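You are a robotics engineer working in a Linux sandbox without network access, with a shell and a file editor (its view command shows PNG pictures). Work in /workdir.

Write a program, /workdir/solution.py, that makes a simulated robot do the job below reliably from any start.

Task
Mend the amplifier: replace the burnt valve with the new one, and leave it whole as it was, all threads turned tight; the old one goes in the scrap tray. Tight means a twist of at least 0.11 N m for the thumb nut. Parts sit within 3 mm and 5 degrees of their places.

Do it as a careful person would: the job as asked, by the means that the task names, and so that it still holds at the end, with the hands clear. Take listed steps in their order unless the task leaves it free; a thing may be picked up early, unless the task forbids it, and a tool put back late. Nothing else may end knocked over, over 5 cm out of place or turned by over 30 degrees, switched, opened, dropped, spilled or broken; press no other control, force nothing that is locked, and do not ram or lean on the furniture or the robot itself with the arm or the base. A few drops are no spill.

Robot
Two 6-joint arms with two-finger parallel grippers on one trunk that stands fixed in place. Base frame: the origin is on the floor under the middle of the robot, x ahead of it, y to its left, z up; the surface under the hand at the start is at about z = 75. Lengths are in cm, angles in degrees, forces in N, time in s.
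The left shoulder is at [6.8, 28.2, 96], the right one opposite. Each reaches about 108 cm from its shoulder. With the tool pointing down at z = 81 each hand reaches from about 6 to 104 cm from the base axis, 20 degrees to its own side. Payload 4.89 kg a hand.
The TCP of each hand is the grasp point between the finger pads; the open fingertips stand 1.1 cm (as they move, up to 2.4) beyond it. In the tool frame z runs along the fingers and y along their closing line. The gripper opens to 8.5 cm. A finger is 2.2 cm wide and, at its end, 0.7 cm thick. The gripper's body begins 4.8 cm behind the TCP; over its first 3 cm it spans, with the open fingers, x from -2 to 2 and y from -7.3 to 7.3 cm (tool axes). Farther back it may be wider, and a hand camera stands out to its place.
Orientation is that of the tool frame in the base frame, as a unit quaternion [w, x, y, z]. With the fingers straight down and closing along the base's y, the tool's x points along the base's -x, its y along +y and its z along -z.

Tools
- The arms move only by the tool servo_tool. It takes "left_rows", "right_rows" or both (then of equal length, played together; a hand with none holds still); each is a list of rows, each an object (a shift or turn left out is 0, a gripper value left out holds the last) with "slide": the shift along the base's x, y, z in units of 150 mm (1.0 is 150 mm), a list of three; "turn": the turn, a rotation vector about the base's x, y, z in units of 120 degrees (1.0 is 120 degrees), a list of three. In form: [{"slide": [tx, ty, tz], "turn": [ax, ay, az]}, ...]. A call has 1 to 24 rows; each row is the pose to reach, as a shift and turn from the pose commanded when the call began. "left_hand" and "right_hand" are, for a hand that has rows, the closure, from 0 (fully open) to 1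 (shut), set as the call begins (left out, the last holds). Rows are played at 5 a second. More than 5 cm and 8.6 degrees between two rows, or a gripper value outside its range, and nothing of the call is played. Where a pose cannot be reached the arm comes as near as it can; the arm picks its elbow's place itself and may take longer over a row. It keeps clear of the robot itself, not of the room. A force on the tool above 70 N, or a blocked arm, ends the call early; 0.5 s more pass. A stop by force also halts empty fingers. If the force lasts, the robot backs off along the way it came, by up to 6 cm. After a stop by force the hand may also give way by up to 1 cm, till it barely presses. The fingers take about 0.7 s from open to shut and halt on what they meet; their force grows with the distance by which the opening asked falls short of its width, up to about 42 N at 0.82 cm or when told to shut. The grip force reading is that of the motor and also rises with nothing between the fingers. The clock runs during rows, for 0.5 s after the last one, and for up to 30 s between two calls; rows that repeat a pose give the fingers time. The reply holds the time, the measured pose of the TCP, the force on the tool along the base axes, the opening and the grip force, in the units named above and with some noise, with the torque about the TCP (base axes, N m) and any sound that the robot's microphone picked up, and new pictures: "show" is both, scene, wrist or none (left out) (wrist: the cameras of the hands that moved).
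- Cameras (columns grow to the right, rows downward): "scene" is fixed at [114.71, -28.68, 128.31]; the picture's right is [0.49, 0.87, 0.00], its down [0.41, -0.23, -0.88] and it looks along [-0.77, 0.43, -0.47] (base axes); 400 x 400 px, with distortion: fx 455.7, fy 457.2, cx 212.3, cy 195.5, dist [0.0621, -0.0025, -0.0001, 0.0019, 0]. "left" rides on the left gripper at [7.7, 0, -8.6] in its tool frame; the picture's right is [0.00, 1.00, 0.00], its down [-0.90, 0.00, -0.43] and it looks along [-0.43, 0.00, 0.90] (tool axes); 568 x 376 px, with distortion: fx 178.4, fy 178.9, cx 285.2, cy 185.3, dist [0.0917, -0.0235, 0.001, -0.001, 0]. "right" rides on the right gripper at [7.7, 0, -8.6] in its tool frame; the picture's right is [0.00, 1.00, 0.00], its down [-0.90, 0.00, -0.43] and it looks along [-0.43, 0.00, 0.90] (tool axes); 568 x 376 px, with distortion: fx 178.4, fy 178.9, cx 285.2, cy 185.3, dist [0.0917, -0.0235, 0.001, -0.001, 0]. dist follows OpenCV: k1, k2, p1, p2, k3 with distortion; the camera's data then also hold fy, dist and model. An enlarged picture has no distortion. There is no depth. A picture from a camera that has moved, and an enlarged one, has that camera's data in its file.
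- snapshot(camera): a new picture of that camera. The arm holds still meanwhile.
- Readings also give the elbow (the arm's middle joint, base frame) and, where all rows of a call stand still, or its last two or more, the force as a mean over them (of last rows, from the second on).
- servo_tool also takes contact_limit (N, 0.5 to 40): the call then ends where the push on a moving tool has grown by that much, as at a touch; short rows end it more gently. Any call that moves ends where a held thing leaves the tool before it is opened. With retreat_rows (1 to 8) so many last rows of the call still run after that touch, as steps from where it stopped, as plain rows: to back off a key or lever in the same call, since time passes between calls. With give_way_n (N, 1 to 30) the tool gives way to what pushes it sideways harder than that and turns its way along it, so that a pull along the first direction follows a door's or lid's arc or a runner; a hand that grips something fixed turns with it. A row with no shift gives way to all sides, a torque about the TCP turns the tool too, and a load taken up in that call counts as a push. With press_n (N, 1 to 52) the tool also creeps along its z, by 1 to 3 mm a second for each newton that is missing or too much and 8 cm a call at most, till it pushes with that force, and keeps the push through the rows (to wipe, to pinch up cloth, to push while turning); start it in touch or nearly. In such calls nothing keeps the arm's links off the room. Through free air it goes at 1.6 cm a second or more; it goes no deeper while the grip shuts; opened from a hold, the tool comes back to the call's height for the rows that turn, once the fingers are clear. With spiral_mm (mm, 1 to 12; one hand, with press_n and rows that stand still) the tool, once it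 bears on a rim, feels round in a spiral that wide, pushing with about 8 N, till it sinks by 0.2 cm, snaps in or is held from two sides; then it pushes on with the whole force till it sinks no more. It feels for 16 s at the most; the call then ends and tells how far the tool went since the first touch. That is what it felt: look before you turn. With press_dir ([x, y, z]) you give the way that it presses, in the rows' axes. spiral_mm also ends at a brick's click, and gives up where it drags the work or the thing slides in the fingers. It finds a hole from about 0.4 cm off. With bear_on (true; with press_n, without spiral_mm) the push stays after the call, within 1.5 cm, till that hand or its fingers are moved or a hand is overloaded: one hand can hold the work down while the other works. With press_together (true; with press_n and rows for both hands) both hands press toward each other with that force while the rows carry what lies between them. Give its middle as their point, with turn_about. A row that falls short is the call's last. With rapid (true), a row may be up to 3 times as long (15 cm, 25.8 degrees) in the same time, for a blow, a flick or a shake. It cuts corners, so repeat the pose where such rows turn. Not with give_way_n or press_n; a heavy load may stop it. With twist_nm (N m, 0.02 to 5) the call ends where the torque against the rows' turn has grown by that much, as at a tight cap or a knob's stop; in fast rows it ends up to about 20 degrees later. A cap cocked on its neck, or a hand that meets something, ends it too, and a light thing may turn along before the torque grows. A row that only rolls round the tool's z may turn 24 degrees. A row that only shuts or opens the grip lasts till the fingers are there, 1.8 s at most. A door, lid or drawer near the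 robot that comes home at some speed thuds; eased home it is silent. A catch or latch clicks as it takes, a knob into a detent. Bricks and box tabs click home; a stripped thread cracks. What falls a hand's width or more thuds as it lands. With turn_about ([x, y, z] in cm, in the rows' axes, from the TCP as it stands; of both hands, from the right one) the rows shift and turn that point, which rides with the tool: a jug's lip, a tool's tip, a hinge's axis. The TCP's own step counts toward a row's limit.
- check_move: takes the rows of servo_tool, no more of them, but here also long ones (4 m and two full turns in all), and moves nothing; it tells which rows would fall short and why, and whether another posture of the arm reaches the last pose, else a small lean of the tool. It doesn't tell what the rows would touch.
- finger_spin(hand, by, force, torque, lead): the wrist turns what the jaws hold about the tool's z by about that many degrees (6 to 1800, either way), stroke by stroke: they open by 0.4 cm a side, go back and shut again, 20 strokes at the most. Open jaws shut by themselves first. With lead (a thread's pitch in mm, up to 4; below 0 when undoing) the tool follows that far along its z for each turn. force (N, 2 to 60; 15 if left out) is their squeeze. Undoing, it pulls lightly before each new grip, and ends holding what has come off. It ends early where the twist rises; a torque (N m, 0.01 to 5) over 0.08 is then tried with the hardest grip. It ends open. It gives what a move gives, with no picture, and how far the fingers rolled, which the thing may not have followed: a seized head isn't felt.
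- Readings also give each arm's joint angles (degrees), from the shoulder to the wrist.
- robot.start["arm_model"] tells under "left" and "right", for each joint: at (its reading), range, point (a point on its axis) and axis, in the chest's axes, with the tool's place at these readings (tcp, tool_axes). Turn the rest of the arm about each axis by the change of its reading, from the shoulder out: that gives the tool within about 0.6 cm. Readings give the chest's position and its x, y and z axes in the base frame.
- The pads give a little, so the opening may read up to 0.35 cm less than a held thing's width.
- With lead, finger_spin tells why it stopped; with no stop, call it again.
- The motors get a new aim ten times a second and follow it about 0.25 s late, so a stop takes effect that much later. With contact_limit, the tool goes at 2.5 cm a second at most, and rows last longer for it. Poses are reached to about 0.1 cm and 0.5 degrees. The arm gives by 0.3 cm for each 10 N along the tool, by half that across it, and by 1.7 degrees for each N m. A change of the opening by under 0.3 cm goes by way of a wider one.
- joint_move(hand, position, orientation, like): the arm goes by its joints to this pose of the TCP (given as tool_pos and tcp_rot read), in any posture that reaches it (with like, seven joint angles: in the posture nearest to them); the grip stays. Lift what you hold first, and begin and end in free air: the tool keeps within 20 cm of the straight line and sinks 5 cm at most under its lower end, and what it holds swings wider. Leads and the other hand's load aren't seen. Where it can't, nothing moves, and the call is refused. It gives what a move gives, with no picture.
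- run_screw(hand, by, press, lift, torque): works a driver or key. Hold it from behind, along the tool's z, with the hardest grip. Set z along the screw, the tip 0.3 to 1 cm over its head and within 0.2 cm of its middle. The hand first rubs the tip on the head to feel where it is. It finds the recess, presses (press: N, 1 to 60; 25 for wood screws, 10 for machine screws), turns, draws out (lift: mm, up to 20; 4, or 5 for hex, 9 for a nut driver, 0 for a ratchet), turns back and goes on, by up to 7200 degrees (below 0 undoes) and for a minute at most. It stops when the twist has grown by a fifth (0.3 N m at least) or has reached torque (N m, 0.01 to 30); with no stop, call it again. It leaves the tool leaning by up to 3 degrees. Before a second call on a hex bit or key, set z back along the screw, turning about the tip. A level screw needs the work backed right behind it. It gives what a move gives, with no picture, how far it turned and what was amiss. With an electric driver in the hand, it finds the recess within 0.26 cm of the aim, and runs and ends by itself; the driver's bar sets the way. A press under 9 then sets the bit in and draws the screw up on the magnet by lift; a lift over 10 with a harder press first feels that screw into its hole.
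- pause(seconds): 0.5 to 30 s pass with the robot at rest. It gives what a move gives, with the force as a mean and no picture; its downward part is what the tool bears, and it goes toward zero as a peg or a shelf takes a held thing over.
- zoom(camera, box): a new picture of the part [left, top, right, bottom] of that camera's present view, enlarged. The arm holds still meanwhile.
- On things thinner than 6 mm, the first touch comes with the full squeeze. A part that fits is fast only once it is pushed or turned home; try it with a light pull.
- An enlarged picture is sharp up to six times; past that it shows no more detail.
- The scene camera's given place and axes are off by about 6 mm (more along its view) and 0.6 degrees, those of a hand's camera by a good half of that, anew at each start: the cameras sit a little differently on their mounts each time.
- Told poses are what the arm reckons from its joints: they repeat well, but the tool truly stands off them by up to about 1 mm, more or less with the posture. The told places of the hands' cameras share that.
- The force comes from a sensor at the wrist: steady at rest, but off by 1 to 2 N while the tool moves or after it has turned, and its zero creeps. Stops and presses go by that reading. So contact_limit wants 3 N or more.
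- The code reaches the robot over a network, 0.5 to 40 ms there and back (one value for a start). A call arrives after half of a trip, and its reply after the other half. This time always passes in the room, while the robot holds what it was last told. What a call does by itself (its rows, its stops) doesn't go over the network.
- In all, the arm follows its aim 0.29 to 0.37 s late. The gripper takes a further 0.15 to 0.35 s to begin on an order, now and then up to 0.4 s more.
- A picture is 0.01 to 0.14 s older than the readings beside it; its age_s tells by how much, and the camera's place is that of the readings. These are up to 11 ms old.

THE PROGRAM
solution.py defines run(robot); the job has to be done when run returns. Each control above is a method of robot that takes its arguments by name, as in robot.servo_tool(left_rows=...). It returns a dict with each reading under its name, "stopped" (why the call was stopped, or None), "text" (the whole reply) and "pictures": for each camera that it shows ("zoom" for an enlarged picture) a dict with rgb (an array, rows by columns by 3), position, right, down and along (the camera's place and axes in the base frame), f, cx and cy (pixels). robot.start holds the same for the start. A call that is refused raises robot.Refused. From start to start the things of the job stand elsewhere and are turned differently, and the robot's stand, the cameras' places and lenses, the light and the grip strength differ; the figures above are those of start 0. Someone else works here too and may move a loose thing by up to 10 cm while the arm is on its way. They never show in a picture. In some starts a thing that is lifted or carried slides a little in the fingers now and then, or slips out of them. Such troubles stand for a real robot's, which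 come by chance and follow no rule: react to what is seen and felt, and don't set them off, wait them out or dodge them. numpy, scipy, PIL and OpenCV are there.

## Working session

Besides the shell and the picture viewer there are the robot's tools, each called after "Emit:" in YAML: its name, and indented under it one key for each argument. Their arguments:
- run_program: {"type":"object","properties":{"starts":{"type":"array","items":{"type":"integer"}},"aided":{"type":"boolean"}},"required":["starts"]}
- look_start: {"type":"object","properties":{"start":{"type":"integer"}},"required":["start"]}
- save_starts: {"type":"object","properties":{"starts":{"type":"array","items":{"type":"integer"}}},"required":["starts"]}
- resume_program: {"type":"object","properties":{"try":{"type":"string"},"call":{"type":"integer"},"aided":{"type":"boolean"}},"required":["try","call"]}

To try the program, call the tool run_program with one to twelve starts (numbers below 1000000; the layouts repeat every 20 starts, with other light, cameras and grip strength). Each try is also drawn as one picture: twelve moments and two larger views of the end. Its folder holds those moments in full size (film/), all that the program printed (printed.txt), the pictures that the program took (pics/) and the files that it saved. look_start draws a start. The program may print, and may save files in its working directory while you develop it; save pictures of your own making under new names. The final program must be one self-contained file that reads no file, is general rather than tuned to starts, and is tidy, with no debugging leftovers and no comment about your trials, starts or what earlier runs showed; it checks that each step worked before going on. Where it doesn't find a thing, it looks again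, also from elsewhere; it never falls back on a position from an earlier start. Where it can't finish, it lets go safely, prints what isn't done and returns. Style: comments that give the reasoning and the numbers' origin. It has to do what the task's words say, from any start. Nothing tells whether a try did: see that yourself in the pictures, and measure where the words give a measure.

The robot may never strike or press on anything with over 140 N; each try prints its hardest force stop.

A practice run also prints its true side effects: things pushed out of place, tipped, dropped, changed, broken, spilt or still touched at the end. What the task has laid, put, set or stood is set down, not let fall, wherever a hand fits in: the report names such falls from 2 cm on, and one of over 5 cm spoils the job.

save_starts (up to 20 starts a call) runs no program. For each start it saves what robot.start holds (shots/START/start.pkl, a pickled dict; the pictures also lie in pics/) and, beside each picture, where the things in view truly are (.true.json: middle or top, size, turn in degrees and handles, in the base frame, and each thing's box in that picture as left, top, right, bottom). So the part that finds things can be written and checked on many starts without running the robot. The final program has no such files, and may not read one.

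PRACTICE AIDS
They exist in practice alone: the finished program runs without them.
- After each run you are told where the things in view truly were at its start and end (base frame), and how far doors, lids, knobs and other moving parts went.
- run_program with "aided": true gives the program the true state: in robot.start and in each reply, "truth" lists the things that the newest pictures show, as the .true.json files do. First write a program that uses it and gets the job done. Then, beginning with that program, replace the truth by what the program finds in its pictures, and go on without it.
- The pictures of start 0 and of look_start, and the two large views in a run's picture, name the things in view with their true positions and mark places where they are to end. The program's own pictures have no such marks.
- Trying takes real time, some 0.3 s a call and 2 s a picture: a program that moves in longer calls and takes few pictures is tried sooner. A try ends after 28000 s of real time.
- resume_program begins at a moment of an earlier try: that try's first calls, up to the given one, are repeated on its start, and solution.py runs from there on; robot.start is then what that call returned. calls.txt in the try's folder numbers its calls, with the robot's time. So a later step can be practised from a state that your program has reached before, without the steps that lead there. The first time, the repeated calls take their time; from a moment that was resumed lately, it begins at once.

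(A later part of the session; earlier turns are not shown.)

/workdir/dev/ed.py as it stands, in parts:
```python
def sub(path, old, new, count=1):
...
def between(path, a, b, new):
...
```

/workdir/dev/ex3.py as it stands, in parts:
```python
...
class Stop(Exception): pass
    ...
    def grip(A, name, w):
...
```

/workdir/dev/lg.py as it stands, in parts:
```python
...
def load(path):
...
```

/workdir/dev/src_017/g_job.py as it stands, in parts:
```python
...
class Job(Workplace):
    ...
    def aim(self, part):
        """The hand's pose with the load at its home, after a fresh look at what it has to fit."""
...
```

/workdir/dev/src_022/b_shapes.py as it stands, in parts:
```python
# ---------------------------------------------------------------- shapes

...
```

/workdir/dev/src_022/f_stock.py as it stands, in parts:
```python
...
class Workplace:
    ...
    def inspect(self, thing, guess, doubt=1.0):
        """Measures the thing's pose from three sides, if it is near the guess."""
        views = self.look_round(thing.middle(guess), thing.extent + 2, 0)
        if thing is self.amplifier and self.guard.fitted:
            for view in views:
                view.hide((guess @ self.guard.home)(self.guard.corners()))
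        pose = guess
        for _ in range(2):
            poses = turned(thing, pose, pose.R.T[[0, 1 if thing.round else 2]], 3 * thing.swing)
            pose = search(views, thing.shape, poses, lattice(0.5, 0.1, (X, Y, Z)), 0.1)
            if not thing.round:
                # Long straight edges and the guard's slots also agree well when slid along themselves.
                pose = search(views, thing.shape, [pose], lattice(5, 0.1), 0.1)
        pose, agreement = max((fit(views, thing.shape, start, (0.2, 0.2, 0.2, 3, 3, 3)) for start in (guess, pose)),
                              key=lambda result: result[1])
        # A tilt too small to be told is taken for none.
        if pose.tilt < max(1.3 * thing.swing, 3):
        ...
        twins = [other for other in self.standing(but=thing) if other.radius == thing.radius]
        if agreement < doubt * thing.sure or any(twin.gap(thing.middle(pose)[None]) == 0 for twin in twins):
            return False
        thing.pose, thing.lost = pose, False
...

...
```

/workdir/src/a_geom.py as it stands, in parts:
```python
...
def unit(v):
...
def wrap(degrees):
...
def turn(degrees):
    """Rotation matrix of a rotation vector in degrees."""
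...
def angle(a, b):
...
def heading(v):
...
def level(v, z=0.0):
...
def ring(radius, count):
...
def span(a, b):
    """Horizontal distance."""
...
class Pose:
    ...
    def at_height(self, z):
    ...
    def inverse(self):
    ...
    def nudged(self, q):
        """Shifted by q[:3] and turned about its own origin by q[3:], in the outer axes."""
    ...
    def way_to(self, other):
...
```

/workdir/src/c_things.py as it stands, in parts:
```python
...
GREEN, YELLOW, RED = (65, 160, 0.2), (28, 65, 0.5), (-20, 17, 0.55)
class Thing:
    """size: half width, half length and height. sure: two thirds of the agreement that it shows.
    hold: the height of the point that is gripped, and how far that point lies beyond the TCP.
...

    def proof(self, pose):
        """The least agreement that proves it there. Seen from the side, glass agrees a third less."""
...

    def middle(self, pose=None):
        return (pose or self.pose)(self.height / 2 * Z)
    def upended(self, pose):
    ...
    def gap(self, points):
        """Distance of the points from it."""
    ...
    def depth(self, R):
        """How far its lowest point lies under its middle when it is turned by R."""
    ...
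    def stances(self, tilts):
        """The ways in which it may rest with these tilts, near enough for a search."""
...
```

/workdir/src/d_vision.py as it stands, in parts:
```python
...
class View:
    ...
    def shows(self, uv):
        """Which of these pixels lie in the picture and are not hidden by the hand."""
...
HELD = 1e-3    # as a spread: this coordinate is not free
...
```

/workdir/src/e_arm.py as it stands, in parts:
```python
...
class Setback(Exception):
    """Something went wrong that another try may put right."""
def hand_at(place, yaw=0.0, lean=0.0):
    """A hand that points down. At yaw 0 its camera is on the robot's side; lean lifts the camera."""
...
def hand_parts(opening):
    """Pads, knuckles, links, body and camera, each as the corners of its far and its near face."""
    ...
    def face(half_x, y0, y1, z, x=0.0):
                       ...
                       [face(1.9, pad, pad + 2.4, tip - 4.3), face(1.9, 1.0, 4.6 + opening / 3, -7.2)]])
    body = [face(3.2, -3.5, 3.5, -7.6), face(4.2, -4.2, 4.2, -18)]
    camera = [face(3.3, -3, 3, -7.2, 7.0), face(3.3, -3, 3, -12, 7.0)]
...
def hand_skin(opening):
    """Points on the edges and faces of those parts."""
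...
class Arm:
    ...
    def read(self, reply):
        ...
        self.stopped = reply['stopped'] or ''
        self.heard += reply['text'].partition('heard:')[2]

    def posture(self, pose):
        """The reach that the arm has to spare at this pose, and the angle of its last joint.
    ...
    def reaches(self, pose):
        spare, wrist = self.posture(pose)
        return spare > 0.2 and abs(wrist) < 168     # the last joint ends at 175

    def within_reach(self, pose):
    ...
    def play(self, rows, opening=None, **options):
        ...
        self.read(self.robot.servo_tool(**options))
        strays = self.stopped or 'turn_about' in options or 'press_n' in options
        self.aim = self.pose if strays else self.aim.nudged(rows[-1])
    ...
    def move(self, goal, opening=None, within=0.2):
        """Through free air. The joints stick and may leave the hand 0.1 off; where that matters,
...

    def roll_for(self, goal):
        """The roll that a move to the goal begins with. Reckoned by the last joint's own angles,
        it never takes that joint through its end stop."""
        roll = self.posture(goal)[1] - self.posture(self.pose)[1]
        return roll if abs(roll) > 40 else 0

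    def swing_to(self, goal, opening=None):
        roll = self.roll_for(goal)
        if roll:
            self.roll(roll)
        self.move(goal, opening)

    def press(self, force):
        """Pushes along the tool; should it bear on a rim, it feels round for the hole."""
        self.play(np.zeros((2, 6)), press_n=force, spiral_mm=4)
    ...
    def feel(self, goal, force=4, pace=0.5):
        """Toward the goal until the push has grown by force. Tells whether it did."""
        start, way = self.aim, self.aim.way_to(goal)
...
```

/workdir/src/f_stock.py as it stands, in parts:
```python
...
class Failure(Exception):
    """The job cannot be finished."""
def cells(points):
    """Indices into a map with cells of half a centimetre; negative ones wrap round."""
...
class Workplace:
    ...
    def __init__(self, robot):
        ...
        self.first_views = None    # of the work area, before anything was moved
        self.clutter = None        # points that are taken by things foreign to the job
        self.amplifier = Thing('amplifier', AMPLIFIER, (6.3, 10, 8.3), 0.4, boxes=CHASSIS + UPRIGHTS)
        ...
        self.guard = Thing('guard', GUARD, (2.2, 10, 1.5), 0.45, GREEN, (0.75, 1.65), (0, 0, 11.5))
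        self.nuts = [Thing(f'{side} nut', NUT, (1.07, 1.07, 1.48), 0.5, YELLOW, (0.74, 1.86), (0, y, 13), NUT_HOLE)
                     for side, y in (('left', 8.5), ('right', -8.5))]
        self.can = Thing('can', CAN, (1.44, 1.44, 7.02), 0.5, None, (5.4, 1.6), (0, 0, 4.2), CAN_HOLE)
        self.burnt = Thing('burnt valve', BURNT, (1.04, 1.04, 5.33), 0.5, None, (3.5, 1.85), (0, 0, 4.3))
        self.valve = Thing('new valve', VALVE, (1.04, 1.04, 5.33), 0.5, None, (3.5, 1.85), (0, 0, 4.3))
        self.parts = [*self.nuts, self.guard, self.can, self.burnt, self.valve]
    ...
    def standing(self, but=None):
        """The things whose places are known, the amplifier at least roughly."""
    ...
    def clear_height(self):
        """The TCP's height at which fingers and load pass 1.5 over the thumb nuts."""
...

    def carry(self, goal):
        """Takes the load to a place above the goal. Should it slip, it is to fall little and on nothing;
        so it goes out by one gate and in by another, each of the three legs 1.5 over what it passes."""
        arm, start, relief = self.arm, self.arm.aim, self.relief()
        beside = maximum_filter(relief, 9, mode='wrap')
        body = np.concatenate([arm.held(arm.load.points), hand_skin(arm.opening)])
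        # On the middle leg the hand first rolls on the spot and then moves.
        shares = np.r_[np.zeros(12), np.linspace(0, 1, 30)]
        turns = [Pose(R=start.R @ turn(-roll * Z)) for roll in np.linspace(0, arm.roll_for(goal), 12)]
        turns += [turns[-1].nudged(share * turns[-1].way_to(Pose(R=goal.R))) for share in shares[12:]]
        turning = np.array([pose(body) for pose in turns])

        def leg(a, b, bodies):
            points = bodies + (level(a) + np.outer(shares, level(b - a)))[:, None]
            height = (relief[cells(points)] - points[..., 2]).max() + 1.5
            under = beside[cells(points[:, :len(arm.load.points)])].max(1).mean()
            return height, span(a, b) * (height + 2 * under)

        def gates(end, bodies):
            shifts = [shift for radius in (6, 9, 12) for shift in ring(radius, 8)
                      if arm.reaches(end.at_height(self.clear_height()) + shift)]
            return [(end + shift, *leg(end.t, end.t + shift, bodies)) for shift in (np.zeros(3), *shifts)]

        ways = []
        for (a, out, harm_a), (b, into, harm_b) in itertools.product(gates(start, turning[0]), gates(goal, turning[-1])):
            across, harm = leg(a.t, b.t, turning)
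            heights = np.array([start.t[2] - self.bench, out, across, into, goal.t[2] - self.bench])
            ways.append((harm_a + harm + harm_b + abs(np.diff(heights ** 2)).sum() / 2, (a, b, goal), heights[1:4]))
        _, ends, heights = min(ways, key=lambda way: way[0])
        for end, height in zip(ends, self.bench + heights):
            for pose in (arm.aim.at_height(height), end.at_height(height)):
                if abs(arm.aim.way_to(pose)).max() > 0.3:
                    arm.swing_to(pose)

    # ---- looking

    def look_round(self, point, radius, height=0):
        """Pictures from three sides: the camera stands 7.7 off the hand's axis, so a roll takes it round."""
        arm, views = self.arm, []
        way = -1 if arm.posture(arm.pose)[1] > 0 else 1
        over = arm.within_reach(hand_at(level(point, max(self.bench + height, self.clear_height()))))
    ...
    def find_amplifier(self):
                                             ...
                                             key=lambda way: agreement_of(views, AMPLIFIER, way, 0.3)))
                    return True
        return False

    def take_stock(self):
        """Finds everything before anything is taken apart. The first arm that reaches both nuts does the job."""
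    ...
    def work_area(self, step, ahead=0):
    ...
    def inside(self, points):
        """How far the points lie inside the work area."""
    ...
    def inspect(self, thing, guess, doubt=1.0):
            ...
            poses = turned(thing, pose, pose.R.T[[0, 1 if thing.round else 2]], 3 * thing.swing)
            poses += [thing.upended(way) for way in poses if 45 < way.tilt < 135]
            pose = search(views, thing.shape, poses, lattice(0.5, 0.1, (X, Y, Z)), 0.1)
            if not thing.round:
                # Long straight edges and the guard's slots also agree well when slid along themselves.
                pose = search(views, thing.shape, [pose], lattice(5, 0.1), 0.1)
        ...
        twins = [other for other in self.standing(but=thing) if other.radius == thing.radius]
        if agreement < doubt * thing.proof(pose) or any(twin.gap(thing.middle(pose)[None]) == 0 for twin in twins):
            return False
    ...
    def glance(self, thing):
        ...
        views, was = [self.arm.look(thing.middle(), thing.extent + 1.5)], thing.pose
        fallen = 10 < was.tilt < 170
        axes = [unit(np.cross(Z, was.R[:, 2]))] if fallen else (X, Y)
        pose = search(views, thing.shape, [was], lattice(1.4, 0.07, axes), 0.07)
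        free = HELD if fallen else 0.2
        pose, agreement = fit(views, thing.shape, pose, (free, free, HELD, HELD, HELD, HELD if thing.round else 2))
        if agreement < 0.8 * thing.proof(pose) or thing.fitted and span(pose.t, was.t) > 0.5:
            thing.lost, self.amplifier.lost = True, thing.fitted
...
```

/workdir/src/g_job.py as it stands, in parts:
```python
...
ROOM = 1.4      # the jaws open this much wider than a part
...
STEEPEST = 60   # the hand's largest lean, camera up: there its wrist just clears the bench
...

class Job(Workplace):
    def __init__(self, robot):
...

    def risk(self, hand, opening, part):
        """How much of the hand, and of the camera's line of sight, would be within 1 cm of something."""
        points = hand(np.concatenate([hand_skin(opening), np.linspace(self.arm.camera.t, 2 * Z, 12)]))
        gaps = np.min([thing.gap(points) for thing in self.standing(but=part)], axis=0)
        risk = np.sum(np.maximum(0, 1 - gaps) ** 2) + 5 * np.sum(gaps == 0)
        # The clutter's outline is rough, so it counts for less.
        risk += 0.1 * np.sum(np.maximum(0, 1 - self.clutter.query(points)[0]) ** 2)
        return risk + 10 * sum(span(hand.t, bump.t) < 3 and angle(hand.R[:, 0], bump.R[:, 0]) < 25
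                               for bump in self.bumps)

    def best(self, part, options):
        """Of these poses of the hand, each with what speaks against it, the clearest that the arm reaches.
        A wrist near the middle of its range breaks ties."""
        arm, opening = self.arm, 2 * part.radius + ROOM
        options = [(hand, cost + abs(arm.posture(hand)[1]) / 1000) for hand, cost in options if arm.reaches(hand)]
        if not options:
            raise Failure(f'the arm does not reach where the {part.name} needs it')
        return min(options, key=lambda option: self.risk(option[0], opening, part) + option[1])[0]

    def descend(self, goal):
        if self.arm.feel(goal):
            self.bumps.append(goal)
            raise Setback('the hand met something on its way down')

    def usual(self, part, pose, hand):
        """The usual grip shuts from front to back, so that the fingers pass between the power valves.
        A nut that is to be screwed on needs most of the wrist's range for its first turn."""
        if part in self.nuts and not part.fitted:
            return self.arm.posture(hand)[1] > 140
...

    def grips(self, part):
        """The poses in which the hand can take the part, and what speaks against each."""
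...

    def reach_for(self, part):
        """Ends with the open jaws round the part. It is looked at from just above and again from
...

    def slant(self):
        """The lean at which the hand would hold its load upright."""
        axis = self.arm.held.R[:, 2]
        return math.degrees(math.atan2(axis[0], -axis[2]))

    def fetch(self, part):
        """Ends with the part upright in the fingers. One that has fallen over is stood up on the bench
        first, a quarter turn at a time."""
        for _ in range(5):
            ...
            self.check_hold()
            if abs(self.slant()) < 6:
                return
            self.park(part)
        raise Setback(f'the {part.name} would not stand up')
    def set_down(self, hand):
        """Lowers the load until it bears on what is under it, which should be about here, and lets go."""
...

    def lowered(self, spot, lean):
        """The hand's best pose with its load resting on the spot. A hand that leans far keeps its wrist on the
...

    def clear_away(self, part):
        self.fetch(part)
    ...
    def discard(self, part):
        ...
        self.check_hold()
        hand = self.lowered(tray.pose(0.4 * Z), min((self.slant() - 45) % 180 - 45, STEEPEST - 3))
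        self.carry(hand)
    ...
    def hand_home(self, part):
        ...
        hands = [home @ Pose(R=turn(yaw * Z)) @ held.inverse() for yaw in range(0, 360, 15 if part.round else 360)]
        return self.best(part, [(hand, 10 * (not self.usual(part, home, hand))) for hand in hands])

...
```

```bash
cd /workdir; cp -r src dev/src_025; PYTHONPATH=dev:$PYTHONPATH python - <<'EOF'
from ed import *
# --- arm
sub('e_arm.py','''        return spare > 0.2 and abs(wrist) < 168     # the last joint ends at 175
''','''        # With 61 to spare the forearm meets the upper arm; the last joint ends at 175.
        return 0.2 < spare < 57 and abs(wrist) < 168
''')
sub('e_arm.py','''        self.heard += reply''','''        self.fell_short = 'out of reach' in reply['text']
        self.heard += reply''')
sub('e_arm.py',"strays = self.stopped or 'turn_about'","strays = self.stopped or self.fell_short or 'turn_about'")
between('e_arm.py','    def roll_for(self, goal):','    def press(','''    def roll_for(self, goal):
        """The roll about the tool's axis that turns the hand as the goal has it. It goes the way round
        that does not take the last joint through its end stop."""
        _, _, z, w = Rotation.from_matrix(goal.R.T @ self.aim.R).as_quat()
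        change = self.posture(goal)[1] - self.posture(self.pose)[1]
        return change + wrap(2 * math.degrees(math.atan2(z, w)) - change)

    def swing_to(self, goal, opening=None):
        roll = self.roll_for(goal)
        if abs(roll) > 40:
            self.roll(roll)
        self.move(goal, opening)

''')
sub('e_arm.py','''        """Toward the goal until the push has grown by force. Tells whether it did."""''','''        """Toward the goal until the push has grown by force. Tells whether it was stopped on the way."""''')
sub('e_arm.py','''                return True
        return False

    def look''','''                return True
        return bool(np.linalg.norm(self.aim.t - goal.t) > 0.5)

    def look''')
sub('e_arm.py','face(4.2, -4.2, 4.2, -18)]','face(4.5, -4.5, 4.5, -26)]')
# --- things
between('c_things.py','    def proof(self, pose):','    def middle(','')
sub('c_things.py','sure: two thirds of the agreement that it shows.','sure: the agreement that proves it there.')
sub('f_stock.py',"1.48), 0.5, YELLOW","1.48), 0.52, YELLOW")
sub('f_stock.py',"7.02), 0.5, None","7.02), 0.55, None")
sub('f_stock.py',"BURNT, (1.04, 1.04, 5.33), 0.5,","BURNT, (1.04, 1.04, 5.33), 0.42,")
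sub('f_stock.py',"VALVE, (1.04, 1.04, 5.33), 0.5,","VALVE, (1.04, 1.04, 5.33), 0.42,")
sub('f_stock.py',"doubt * thing.proof(pose)","doubt * thing.sure")
sub('f_stock.py',"if agreement < 0.8 * thing.proof(pose) or","if agreement < (0.4 if fallen else 0.8) * thing.sure or")
sub('f_stock.py','''            poses += [thing.upended(way) for way in poses if 45 < way.tilt < 135]
''','''            poses += [thing.upended(way) for way in poses if 45 < way.tilt < 135]
            if thing in self.nuts:      # so squat that a guess tells little of how it lies
                poses += [Pose(thing.middle(pose), R) @ Pose(-thing.height / 2 * Z) for R in thing.stances([0, 90])]
''')
# --- carrying
sub('f_stock.py','''        self.clutter = None ''','''        self.headroom = 1.5        # of a load over what it passes
        self.clutter = None ''')
between('f_stock.py','    def carry(self, goal):','    # ---- looking','''    def carry(self, goal):
        """Takes the load to a place above the goal, gently and low: should it slip, it is to fall little
        and on nothing. It goes out by one gate and in by another, each leg at a height of its own."""
        arm, start, relief = self.arm, self.arm.aim, self.relief()
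        beside = maximum_filter(relief, 9, mode='wrap')
        body = np.concatenate([arm.held(arm.load.points), hand_skin(arm.opening)])
        # On the middle leg the hand first rolls on the spot and then moves.
        roll, shares = arm.roll_for(goal), np.r_[np.zeros(15), np.linspace(0, 1, 30)]
        turns = [Pose(R=start.R @ turn(-part * Z)) for part in np.linspace(0, roll, 15)]
        turns += [turns[-1].nudged(share * turns[-1].way_to(Pose(R=goal.R))) for share in shares[15:]]
        turning = np.array([pose(body) for pose in turns])

        def leg(a, b, bodies):
            points = bodies + (level(a) + np.outer(shares, level(b - a)))[:, None]
            height = (relief[cells(points)] - points[..., 2]).max() + self.headroom
            under = beside[cells(points[:, :len(arm.load.points)])].max(1).mean()
            return height, span(a, b) * (height + 2 * under)

        def gates(end, bodies):
            shifts = [shift for radius in (7, 9, 12) for shift in ring(radius, 8)
                      if arm.reaches(end.at_height(self.clear_height()) + shift)]
            return [(end + shift, *leg(end.t, end.t + shift, bodies)) for shift in (np.zeros(3), *shifts)]

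        ways = []
        for (a, out, harm_a), (b, into, harm_b) in itertools.product(gates(start, turning[0]), gates(goal, turning[-1])):
            across, harm = leg(a.t, b.t, turning)
            heights = np.array([start.t[2] - self.bench, out, across, into, goal.t[2] - self.bench])
            ways.append((harm_a + harm + harm_b + abs(np.diff(heights ** 2)).sum() / 2, a, b, heights[1:4]))
        _, a, b, heights = min(ways, key=lambda way: way[0])
        for end, height, rolled in zip((a, b, goal), self.bench + heights, (0, roll, 0)):
            self.glide(arm.aim.at_height(height))
            if abs(rolled) > 1:
                arm.roll(rolled)
            self.glide(end.at_height(height))

    def glide(self, goal):
        """Twice the force that reads as a touch, and less than half of what shifts the amplifier."""
        if abs(self.arm.aim.way_to(goal)).max() > 0.3 and self.arm.feel(goal, force=8, pace=2.5):
            self.headroom += 4
            self.amplifier.lost = True
            raise Setback('the hand met something on its way')

''')
# --- choosing poses
between('g_job.py','    def risk(self, hand, opening, part):','    def descend(','''    def risk(self, hand, opening, part):
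        """How much of the hand, and of the camera's line of sight, would come within 1 cm of something
        on its way down to this pose."""
        points = hand(np.concatenate([hand_skin(opening), np.linspace(self.arm.camera.t, 2 * Z, 12)]))
        way = np.concatenate([points + height * Z for height in (0, 2.5, 5, 7.5, 10)])
        gaps = np.min([thing.gap(way) for thing in self.standing(but=part)], axis=0).reshape(5, -1).min(0)
        gaps = np.minimum(gaps, 5 * np.maximum(0, points[:, 2] - self.bench))
        risk = np.sum(np.maximum(0, 1 - gaps) ** 2) + 5 * np.sum(gaps < 0.15)
        # The clutter's outline is rough, so it counts for less.
        risk += 0.1 * np.sum(np.maximum(0, 1 - self.clutter.query(points, distance_upper_bound=1)[0]) ** 2)
        return risk + 20 * sum(span(hand.t, bump.t) < 0.4 and angle(hand.R[:, 0], bump.R[:, 0]) < 10
                               for bump in self.bumps)

    def best(self, part, options, opening=None):
        """Each option is what speaks against it, a pose of the hand, and poses that are to follow.
        Gives the clearest that the arm reaches."""
        least, chosen = math.inf, None
        for cost, *hands in sorted(options, key=lambda option: option[0]):
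            if cost >= least:
                break
            if all(map(self.arm.reaches, hands)):
                cost += sum(self.risk(hand, opening or 2 * part.radius + ROOM, part) for hand in hands)
                least, chosen = min((least, chosen), (cost, hands[0]), key=lambda pair: pair[0])
        if not chosen:
            raise Failure(f'the arm does not reach where the {part.name} needs it')
        return chosen

''')
between('g_job.py','    def grips(self, part):','    def reach_for(','''    def grip(self, part, pose, R, slide=0.0):
        """The hand, turned by R, with its jaws round the part and their tips just over what it rests on."""
        height, beyond = part.hold
        hand = Pose(pose(height * Z) + slide * unit(level(R[:, 0])) - beyond * R[:, 2], R)
        tips = hand(hand_parts(2 * part.radius)[0, 0])[:, 2].min()
        return hand + max(0, part.middle(pose)[2] - part.depth(pose.R) + 0.2 - tips) * Z

    def grips(self, part):
        """The ways to take the part: the jaws shut across its axis, and the hand may lean or slide aside
        to keep clear. Each time that the part would have to be set down again speaks against a grip."""
        pose, point = part.pose, part.pose(part.hold[0] * Z)
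        if not part.round:
            turns = [pose.R @ hand_at(point, yaw).R for yaw in (-90, 90)]
        else:
            yaws = heading(pose.R[:, 2]) + np.array([0, 180]) if fallen(pose) else pose.yaw + np.arange(0, 360, 15)
            turns = [hand_at(point, yaw, lean).R for yaw in yaws for lean in (-30, -15, 0, 15, 30)]
        for R in turns:
            slant = slant_of(R.T @ pose.R)
            stops = (abs(slant) > 6) + abs(slant - resting_lean(slant)) / 90
            for slide in (0, 0.5, -0.5, 2, -2, 4, -4, 8.8, -8.8):
                if part.gap(point + (slide + 0.5 * np.sign(slide)) * unit(level(R[:, 0]))[None]) == 0:
                    hand = self.grip(part, pose, R, slide)
                    # A wrist near the middle of its range breaks ties.
                    habit = 0.3 * (not self.usual(part, pose, hand)) + abs(self.arm.posture(hand)[1]) / 1000
                    yield 2 * stops + math.sqrt(2 * abs(slide)) + habit, hand

''')
sub('g_job.py','''class Job(Workplace):''','''def slant_of(R):
    """The lean at which the hand holds a part upright that is turned by R in the tool frame."""
    return math.degrees(math.atan2(R[0, 2], -R[2, 2]))


def resting_lean(slant):
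    """The lean at which such a part is set down: upright, or else as few quarter turns from it as can be."""
    return next(lean for lean in slant + np.array([0, -90, 90, -180, 180]) if -35 < lean < STEEPEST + 3)


class Job(Workplace):''')
between('g_job.py','    def slant(self):','    def fetch(','''    def slant(self):
        return slant_of(self.arm.held.R)

''')
sub('g_job.py','''            if abs(self.slant()) < 6:
                return
''','''            if abs(self.slant()) < 6 and abs(self.arm.held(part.hold[0] * Z)[0]) < 1:
                return
''')
sub('g_job.py','''        """Ends with the part upright in the fingers. One that has fallen over is stood up on the bench
        first, a quarter turn at a time."""''','''        """Ends with the part held upright and by its middle. One that has fallen over is stood up on the
        bench first, a quarter turn at a time."""''')
between('g_job.py','    def lowered(self, spot, lean):','    def clear_away(','''    def lowered(self, spots, merits, lean):
        """The hand's best pose with its load resting on one of the spots. A hand that leans far keeps its
        wrist on the robot's side, where the bench ends. A part that is laid needs room for the grip that
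        will stand it up, with the camera down at its top end."""
        arm, part, options = self.arm, self.arm.load, []
        if part.round:
            yaws = range(135, 226, 15) if lean > 35 else range(0, 360, 15)
            turns = [hand_at(Z, yaw, lean).R @ arm.held.R for yaw in yaws]
        else:
            turns = [self.amplifier.pose.R]
        for pose in map(part.resting, turns):
            hands = [pose @ arm.held.inverse()]
            if fallen(pose) and part is not self.burnt:
                hands.append(self.grip(part, pose, hand_at(Z, heading(pose.R[:, 2]) + 180, STEEPEST - 90).R))
            swing = angle(hands[0].R[:, 0], arm.aim.R[:, 0])
            options += [(swing / 200 - merit, *(hand + spot for hand in hands)) for spot, merit in zip(spots, merits)]
        return self.best(part, options)

    def park(self, part):
        """Sets the load down on the bench where there is most room, upright if the grip allows it."""
        arm, spots = self.arm, self.work_area(1.5)
        outline = np.linspace(-1, 1, 7)[:, None] * self.amplifier.pose.R[:, 1] * (part.half_length - part.radius)
        points = (spots[:, None] + outline).reshape(-1, 3)
        # The fifth nearest point of the clutter, since a stain on the mat may have left a few.
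        gaps = [self.clutter.query(points, [5])[0][:, 0], self.inside(points)]
        gaps += [thing.gap(points) for thing in self.standing()]
        gaps += [np.linalg.norm(points - level(bump.t, self.bench), axis=1) for bump in self.bumps]
        room = np.min(gaps, axis=0).reshape(len(spots), -1).min(1) - part.radius
        merits = np.minimum(room, 6) - 0.05 * np.linalg.norm(spots - self.amplifier.pose.t, axis=1)
        hand = self.lowered(spots[room > 1], merits[room > 1], resting_lean(self.slant()))
        self.carry(hand)
        self.set_down(hand)
        part.pose = hand @ arm.held

''')
sub('g_job.py',"self.lowered(tray.pose(0.4 * Z), min(","self.lowered([tray.pose(0.4 * Z)], [0], min(")
sub('g_job.py',"[(hand, 10 * (not self.usual(part, home, hand))) for hand in hands]","[(10 * (not self.usual(part, home, hand)), hand) for hand in hands]")
sub('f_stock.py','''        fallen = 10 < was.tilt < 170
        axes = [unit(np.cross(Z, was.R[:, 2]))] if fallen else (X, Y)''','''        axes = [unit(np.cross(Z, was.R[:, 2]))] if fallen(was) else (X, Y)''')
sub('f_stock.py',"free = HELD if fallen else 0.2","free = HELD if fallen(was) else 0.2")
sub('f_stock.py',"(0.4 if fallen else 0.8)","(0.4 if fallen(was) else 0.8)")
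sub('a_geom.py','''# ---------------------------------------------------------------- shapes''','''def fallen(pose):
    """Neither upright nor on its head."""
    return 10 < pose.tilt < 170


# ---------------------------------------------------------------- shapes''') if '---- shapes' in open('/workdir/src/a_geom.py').read() else None
EOF
tail -12 src/a_geom.py; head -5 src/b_shapes.py
```

```text
    def way_to(self, other):
        return np.r_[other.t - self.t, Rotation.from_matrix(other.R @ self.R.T).as_rotvec(degrees=True)]

    @property
    def yaw(self):
        return heading(self.R[:, 0])

    @property
    def tilt(self):
        return angle(self.R[:, 2], Z)


# ---------------------------------------------------------------- shapes

class Shape:
    """Points on the edges of a faceted body: place, direction, the normals of the two faces
    that meet there, and whether the edge shows even when both faces do (a crease)."""
```

```bash
cd /workdir && ls && wc -l src/*.py && cat mk.sh && cat src/a_geom.py
```

```text
dev
mk.sh
pics
runs
shots
solution.py
src
start0
view
   86 src/a_geom.py
   71 src/b_shapes.py
   99 src/c_things.py
  251 src/d_vision.py
  185 src/e_arm.py
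  293 src/f_stock.py
  427 src/g_job.py
 1412 total
#!/bin/sh
# mk.sh: with tracing (and an experiment file, if given); mk.sh final: the program alone
cd /workdir
if [ "$1" = final ]; then cat src/*.py > solution.py; else cat src/*.py dev/trace.py $1 > solution.py; fi
python -c "import solution" && wc -l solution.py
import contextlib
import itertools
import math

import cv2
import numpy as np
from scipy.ndimage import maximum_filter
from scipy.optimize import least_squares
from scipy.spatial import cKDTree
from scipy.spatial.transform import Rotation

X, Y, Z = np.eye(3)


def unit(v):
    return v / np.maximum(np.linalg.norm(v, axis=-1, keepdims=True), 1e-9)


def wrap(degrees):
    return (degrees + 180) % 360 - 180


def turn(degrees):
    """Rotation matrix of a rotation vector in degrees."""
    return Rotation.from_rotvec(np.array(degrees, float), degrees=True).as_matrix()


def angle(a, b):
    return math.degrees(math.acos(np.clip(unit(a) @ unit(b), -1, 1)))


def heading(v):
    return math.degrees(math.atan2(v[1], v[0]))


def level(v, z=0.0):
    return np.array([v[0], v[1], z])


def ring(radius, count):
    return [turn(360 * k / count * Z) @ (radius * X) for k in range(count)]


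def span(a, b):
    """Horizontal distance."""
    return math.hypot(a[0] - b[0], a[1] - b[1])


class Pose:
    def __init__(self, t=(0, 0, 0), R=np.eye(3)):
        self.t, self.R = np.array(t, float), R

    def __call__(self, points):
        return np.asarray(points, float) @ self.R.T + self.t

    def __matmul__(self, other):
        return Pose(self(other.t), self.R @ other.R)

    def __add__(self, shift):
        return Pose(self.t + shift, self.R)

    def __sub__(self, shift):
        return Pose(self.t - shift, self.R)

    def at_height(self, z):
        return Pose(level(self.t, z), self.R)

    def inverse(self):
        return Pose(-self.R.T @ self.t, self.R.T)

    def nudged(self, q):
        """Shifted by q[:3] and turned about its own origin by q[3:], in the outer axes."""
        return Pose(self.t + q[:3], turn(q[3:]) @ self.R)

    def way_to(self, other):
        return np.r_[other.t - self.t, Rotation.from_matrix(other.R @ self.R.T).as_rotvec(degrees=True)]

    @property
    def yaw(self):
        return heading(self.R[:, 0])

    @property
    def tilt(self):
        return angle(self.R[:, 2], Z)
```

```bash
cd /workdir && cat src/b_shapes.py src/c_things.py
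```

```text
# ---------------------------------------------------------------- shapes

class Shape:
    """Points on the edges of a faceted body: place, direction, the normals of the two faces
    that meet there, and whether the edge shows even when both faces do (a crease)."""

    def __init__(self, *pieces):
        rows = np.vstack(pieces)
        self.place, self.run, self.face_a, self.face_b = np.split(rows[:, :12], 4, axis=1)
        self.crease = rows[:, 12] > 0

    def contour(self, eye):
        """The points that show as edges from eye, and the normals of their planes of sight."""
        sight = eye - self.place
        a, b = (sight * self.face_a).sum(1) > 0, (sight * self.face_b).sum(1) > 0
        shows = (a != b) | (self.crease & a & b)
        normal = unit(np.cross(self.run[shows], sight[shows]))
        return self.place[shows], normal


def edge(start, end, face_a, face_b, gap, crease=False):
    start, end = np.array(start, float), np.array(end, float)
    n = max(1, round(np.linalg.norm(end - start) / gap))
    places = start + np.outer((np.arange(n) + 0.5) / n, end - start)
    return np.c_[places, np.tile(np.r_[unit(end - start), face_a, face_b, crease], (n, 1))]


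def rim(half_x, half_y, z, face, gap, at=(0, 0), hollow=False):
    """The four edges round a level rectangular face, or round a hole in it."""
    centre, rows = np.r_[at, z], []
    for out, along in ((half_x * X, half_y * Y), (half_y * Y, half_x * X)):
        for side in (out, -out):
            wall = unit(-side if hollow else side)
            rows.append(edge(centre + side - along, centre + side + along, face, wall, gap, crease=hollow))
    return np.vstack(rows)


def lathe(profile, creases=(), gap=0.2, facets=40):
    """A turned body. The profile lists (radius, height) with the material on its left."""
    profile = np.array(profile, float)
    slope = unit(np.diff(profile, axis=0))
    normal = np.c_[slope[:, 1], -slope[:, 0]]
    half = math.pi / facets

    def place(rz, a):
        return np.array([rz[0] * math.cos(a), rz[0] * math.sin(a), rz[1]])

    rows = []
    for k, a in enumerate(np.arange(facets) * 2 * half):
        for i in range(1, len(profile) - 1):
            if k % max(1, round(gap / (2 * half * profile[i, 0]))) == 0:
                rows.append(np.r_[place(profile[i], a), place((1, 0), a + math.pi / 2),
                                  place(normal[i - 1], a), place(normal[i], a), i in creases])
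        for i in np.flatnonzero(abs(normal[:, 0]) > 0.3):
            rows.append(edge(place(profile[i], a), place(profile[i + 1], a),
                             place(normal[i], a - half), place(normal[i], a + half), gap))
    return np.vstack(rows)


def shifted(rows, by):
    return rows + np.r_[by, np.zeros(10)]


def block(low, high, gap):
    (x0, y0, z0), (x1, y1, z1) = low, high
    at, half = ((x0 + x1) / 2, (y0 + y1) / 2), ((x1 - x0) / 2, (y1 - y0) / 2)
    uprights = [edge((x, y, z0), (x, y, z1), a * X, b * Y, gap)
                for x, a in ((x0, -1), (x1, 1)) for y, b in ((y0, -1), (y1, 1))]
    return np.vstack([rim(*half, z0, -Z, gap, at), rim(*half, z1, Z, gap, at), *uprights])


# ---------------------------------------------------------------- the things of the job
# Sizes were measured by fitting these shapes to enlarged pictures. Each thing's origin is the
# middle of its foot. The amplifier's lies on the bench under the socket, x to the back.

STUD_AT = 8.5 * Y
HOLE = lathe([(0.6, 1.5), (0.32, 1.5), (0.32, 1.2)], creases=[1], gap=0.12)
PLATE = np.vstack([rim(2.2, 10, 1.5, Z, 0.35), shifted(HOLE, STUD_AT), shifted(HOLE, -STUD_AT),
                   *(edge((x, -10, 0), (x, 10, 0), np.sign(x) * X, -Z, 0.35) for x in (-2.2, 2.2)),
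                   *(rim(1.4, 0.2, 1.5, Z, 0.6, (0, 1.2 * k), hollow=True) for k in range(-5, 6))])
KNOB = lathe([(0, 0), (1.07, 0), (1.07, 1.48), (0, 1.48)], creases=[2], gap=0.17)
GUARD = Shape(PLATE)
NUT = Shape(KNOB)
GUARD_AND_NUTS = Shape(PLATE, shifted(KNOB, 1.5 * Z + STUD_AT), shifted(KNOB, 1.5 * Z - STUD_AT))
NUT_HOLE = Shape(lathe([(0.33, 0.2), (0.33, 0), (0.6, 0)], creases=[1], gap=0.05))
CAN = Shape(lathe([(0, 0), (1.44, 0), (1.44, 6.8), (1.3, 7.02), (0.51, 7.02), (0.51, 6.8)],
                  creases=[3, 4], gap=0.25))
CAN_HOLE = Shape(lathe([(0.8, 7.02), (0.51, 7.02), (0.51, 6.8)], creases=[1], gap=0.05))
GLASS = lathe([(0, 0.6), (0.85, 0.6), (1.04, 0.78), (1.04, 4.47), (0.92, 4.9), (0.62, 5.2), (0.2, 5.33),
               (0, 5.33)], creases=[3])
BURNT = Shape(GLASS)
# Clear glass also shows a mica disc and the pins. These face downward, since from above the head hides them.
VALVE = Shape(GLASS, lathe([(0, 1.75), (0.93, 1.75), (0.93, 1.8)]),
              *(edge(0.55 * out, 0.55 * out + 1.7 * Z, out - Z, out - Z, 0.2, crease=True) for out in ring(1, 12)))
STUD_END = [(0.25, 13.68), (0.16, 13.89), (0, 13.89)]
STUD = Shape(lathe([(0.25, 13.1), *STUD_END], gap=0.05))
POST = Shape(lathe([(0.5, 9), (0.5, 12.7), (0.25, 12.7), *STUD_END], creases=[1], gap=0.1))
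TRAY = Shape(rim(5.5, 4.25, 2.8, Z, 0.4), rim(5.2, 3.95, 2.8, Z, 0.4, hollow=True), rim(5.4, 4.15, 0, -Z, 0.4))
# Chassis and transformers, then power valves, posts and socket, as (lowest corner, highest corner).
CHASSIS = [((-3.23, -9.97, 0.2), (9.26, 9.97, 4.15)), ((4.96, 1.37, 4.15), (8.71, 7.64, 8.3)),
           ((4.96, -7.64, 4.15), (8.71, -1.37, 8.3))]
UPRIGHTS = [((-r, y - r, 4.15), (r, y + r, top)) for y, r, top in
            ((4.4, 1.2, 11.8), (-4.4, 1.2, 11.8), (8.5, 0.5, 13.9), (-8.5, 0.5, 13.9), (0, 1.2, 4.8))]
TRAY_BOXES = [((-5.5, -4.25, 0), (5.5, 4.25, 0.4)),
              *(((x, -4.25, 0), (x + 0.3, 4.25, 2.8)) for x in (-5.5, 5.2)),
              *(((-5.5, y, 0), (5.5, y + 0.3, 2.8)) for y in (-4.25, 3.95))]
AMPLIFIER = Shape(*(block(low, high, 0.4) for low, high in CHASSIS))

BENCH = 75.0   # as the task tells it; the guard's height then gives it exactly
# Tints as lowest hue, highest hue and least saturation. Guard, nuts and tray show hues of about
# 95, 37 and 7 degrees; the mat, at 25, is told from the last two by its saturation of under 0.5.
GREEN, YELLOW, RED = (65, 160, 0.2), (28, 65, 0.5), (-20, 17, 0.55)


class Thing:
    """size: half width, half length and height. sure: the agreement that proves it there.
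    hold: the height of the point that is gripped, and how far that point lies beyond the TCP.
    home: where it belongs, in the amplifier's frame. mark: a hole that tells one end from the other."""

    def __init__(self, name, shape, size, sure, tint=None, hold=None, home=None, mark=None, boxes=None):
        self.name, self.shape, self.sure, self.tint, self.hold, self.mark = name, shape, sure, tint, hold, mark
        self.radius, self.half_length, self.height = size
        self.boxes = np.array(boxes or [((-size[0], -size[1], 0), size)], float)
        ticks = [[np.linspace(low, high, math.ceil(high - low) + 1) for low, high in box.T] for box in self.boxes]
        self.points = np.array([point for box in ticks for point in itertools.product(*box)])
        self.extent = math.hypot(max(size[:2]), self.height / 2)
        self.swing = math.degrees(0.15 / self.extent)    # a turn that moves its ends by 0.15 cm
        self.round = self.radius == self.half_length
        self.home = home and Pose(home)
        self.pose = None
        self.fitted = False      # it sits at its home
        self.lost = False        # pose only tells where it was last

    def middle(self, pose=None):
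        return (pose or self.pose)(self.height / 2 * Z)

    def upended(self, pose):
        return pose @ Pose(self.height * Z, turn(180 * Y))

    def gap(self, points):
        """Distance of the points from it."""
        inner = self.pose.inverse()(points)[:, None]
        outside = np.maximum(0, np.maximum(self.boxes[:, 0] - inner, inner - self.boxes[:, 1]))
        return np.linalg.norm(outside, axis=2).min(1)

    def top(self, points):
        """Height of its upper face over the points, 0 beside it."""
        inner = self.pose.inverse()(points)[:, None, :2]
        over = ((inner >= self.boxes[:, 0, :2]) & (inner <= self.boxes[:, 1, :2])).all(2)
        return (over * (self.boxes[:, 1, 2] + self.pose.t[2])).max(1)

    def depth(self, R):
        """How far its lowest point lies under its middle when it is turned by R."""
        if self.round:
            return self.height / 2 * abs(R[2, 2]) + self.radius * math.hypot(R[2, 0], R[2, 1])
        return abs(R[2]) @ (self.radius, self.half_length, self.height / 2)

    def stances(self, tilts):
        """The ways in which it may rest with these tilts, near enough for a search."""
        if not self.round:
            # It looks the same from either end, and keeps the end that it had.
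            yaws = np.arange(-90, 90, min(10, 50 / self.half_length))
            return [turn(((self.pose.yaw if self.pose else 0) + yaw) * Z) for yaw in yaws]
        return [turn(yaw * Z) @ turn(tilt * Y) for tilt in tilts for yaw in range(0, 360 if tilt else 1, 12)]

    def resting(self, R):
        """Its pose when, turned by R, it rests on a level surface with its middle over the origin."""
        return Pose(self.depth(R) * Z - self.height / 2 * R[:, 2], R)
```

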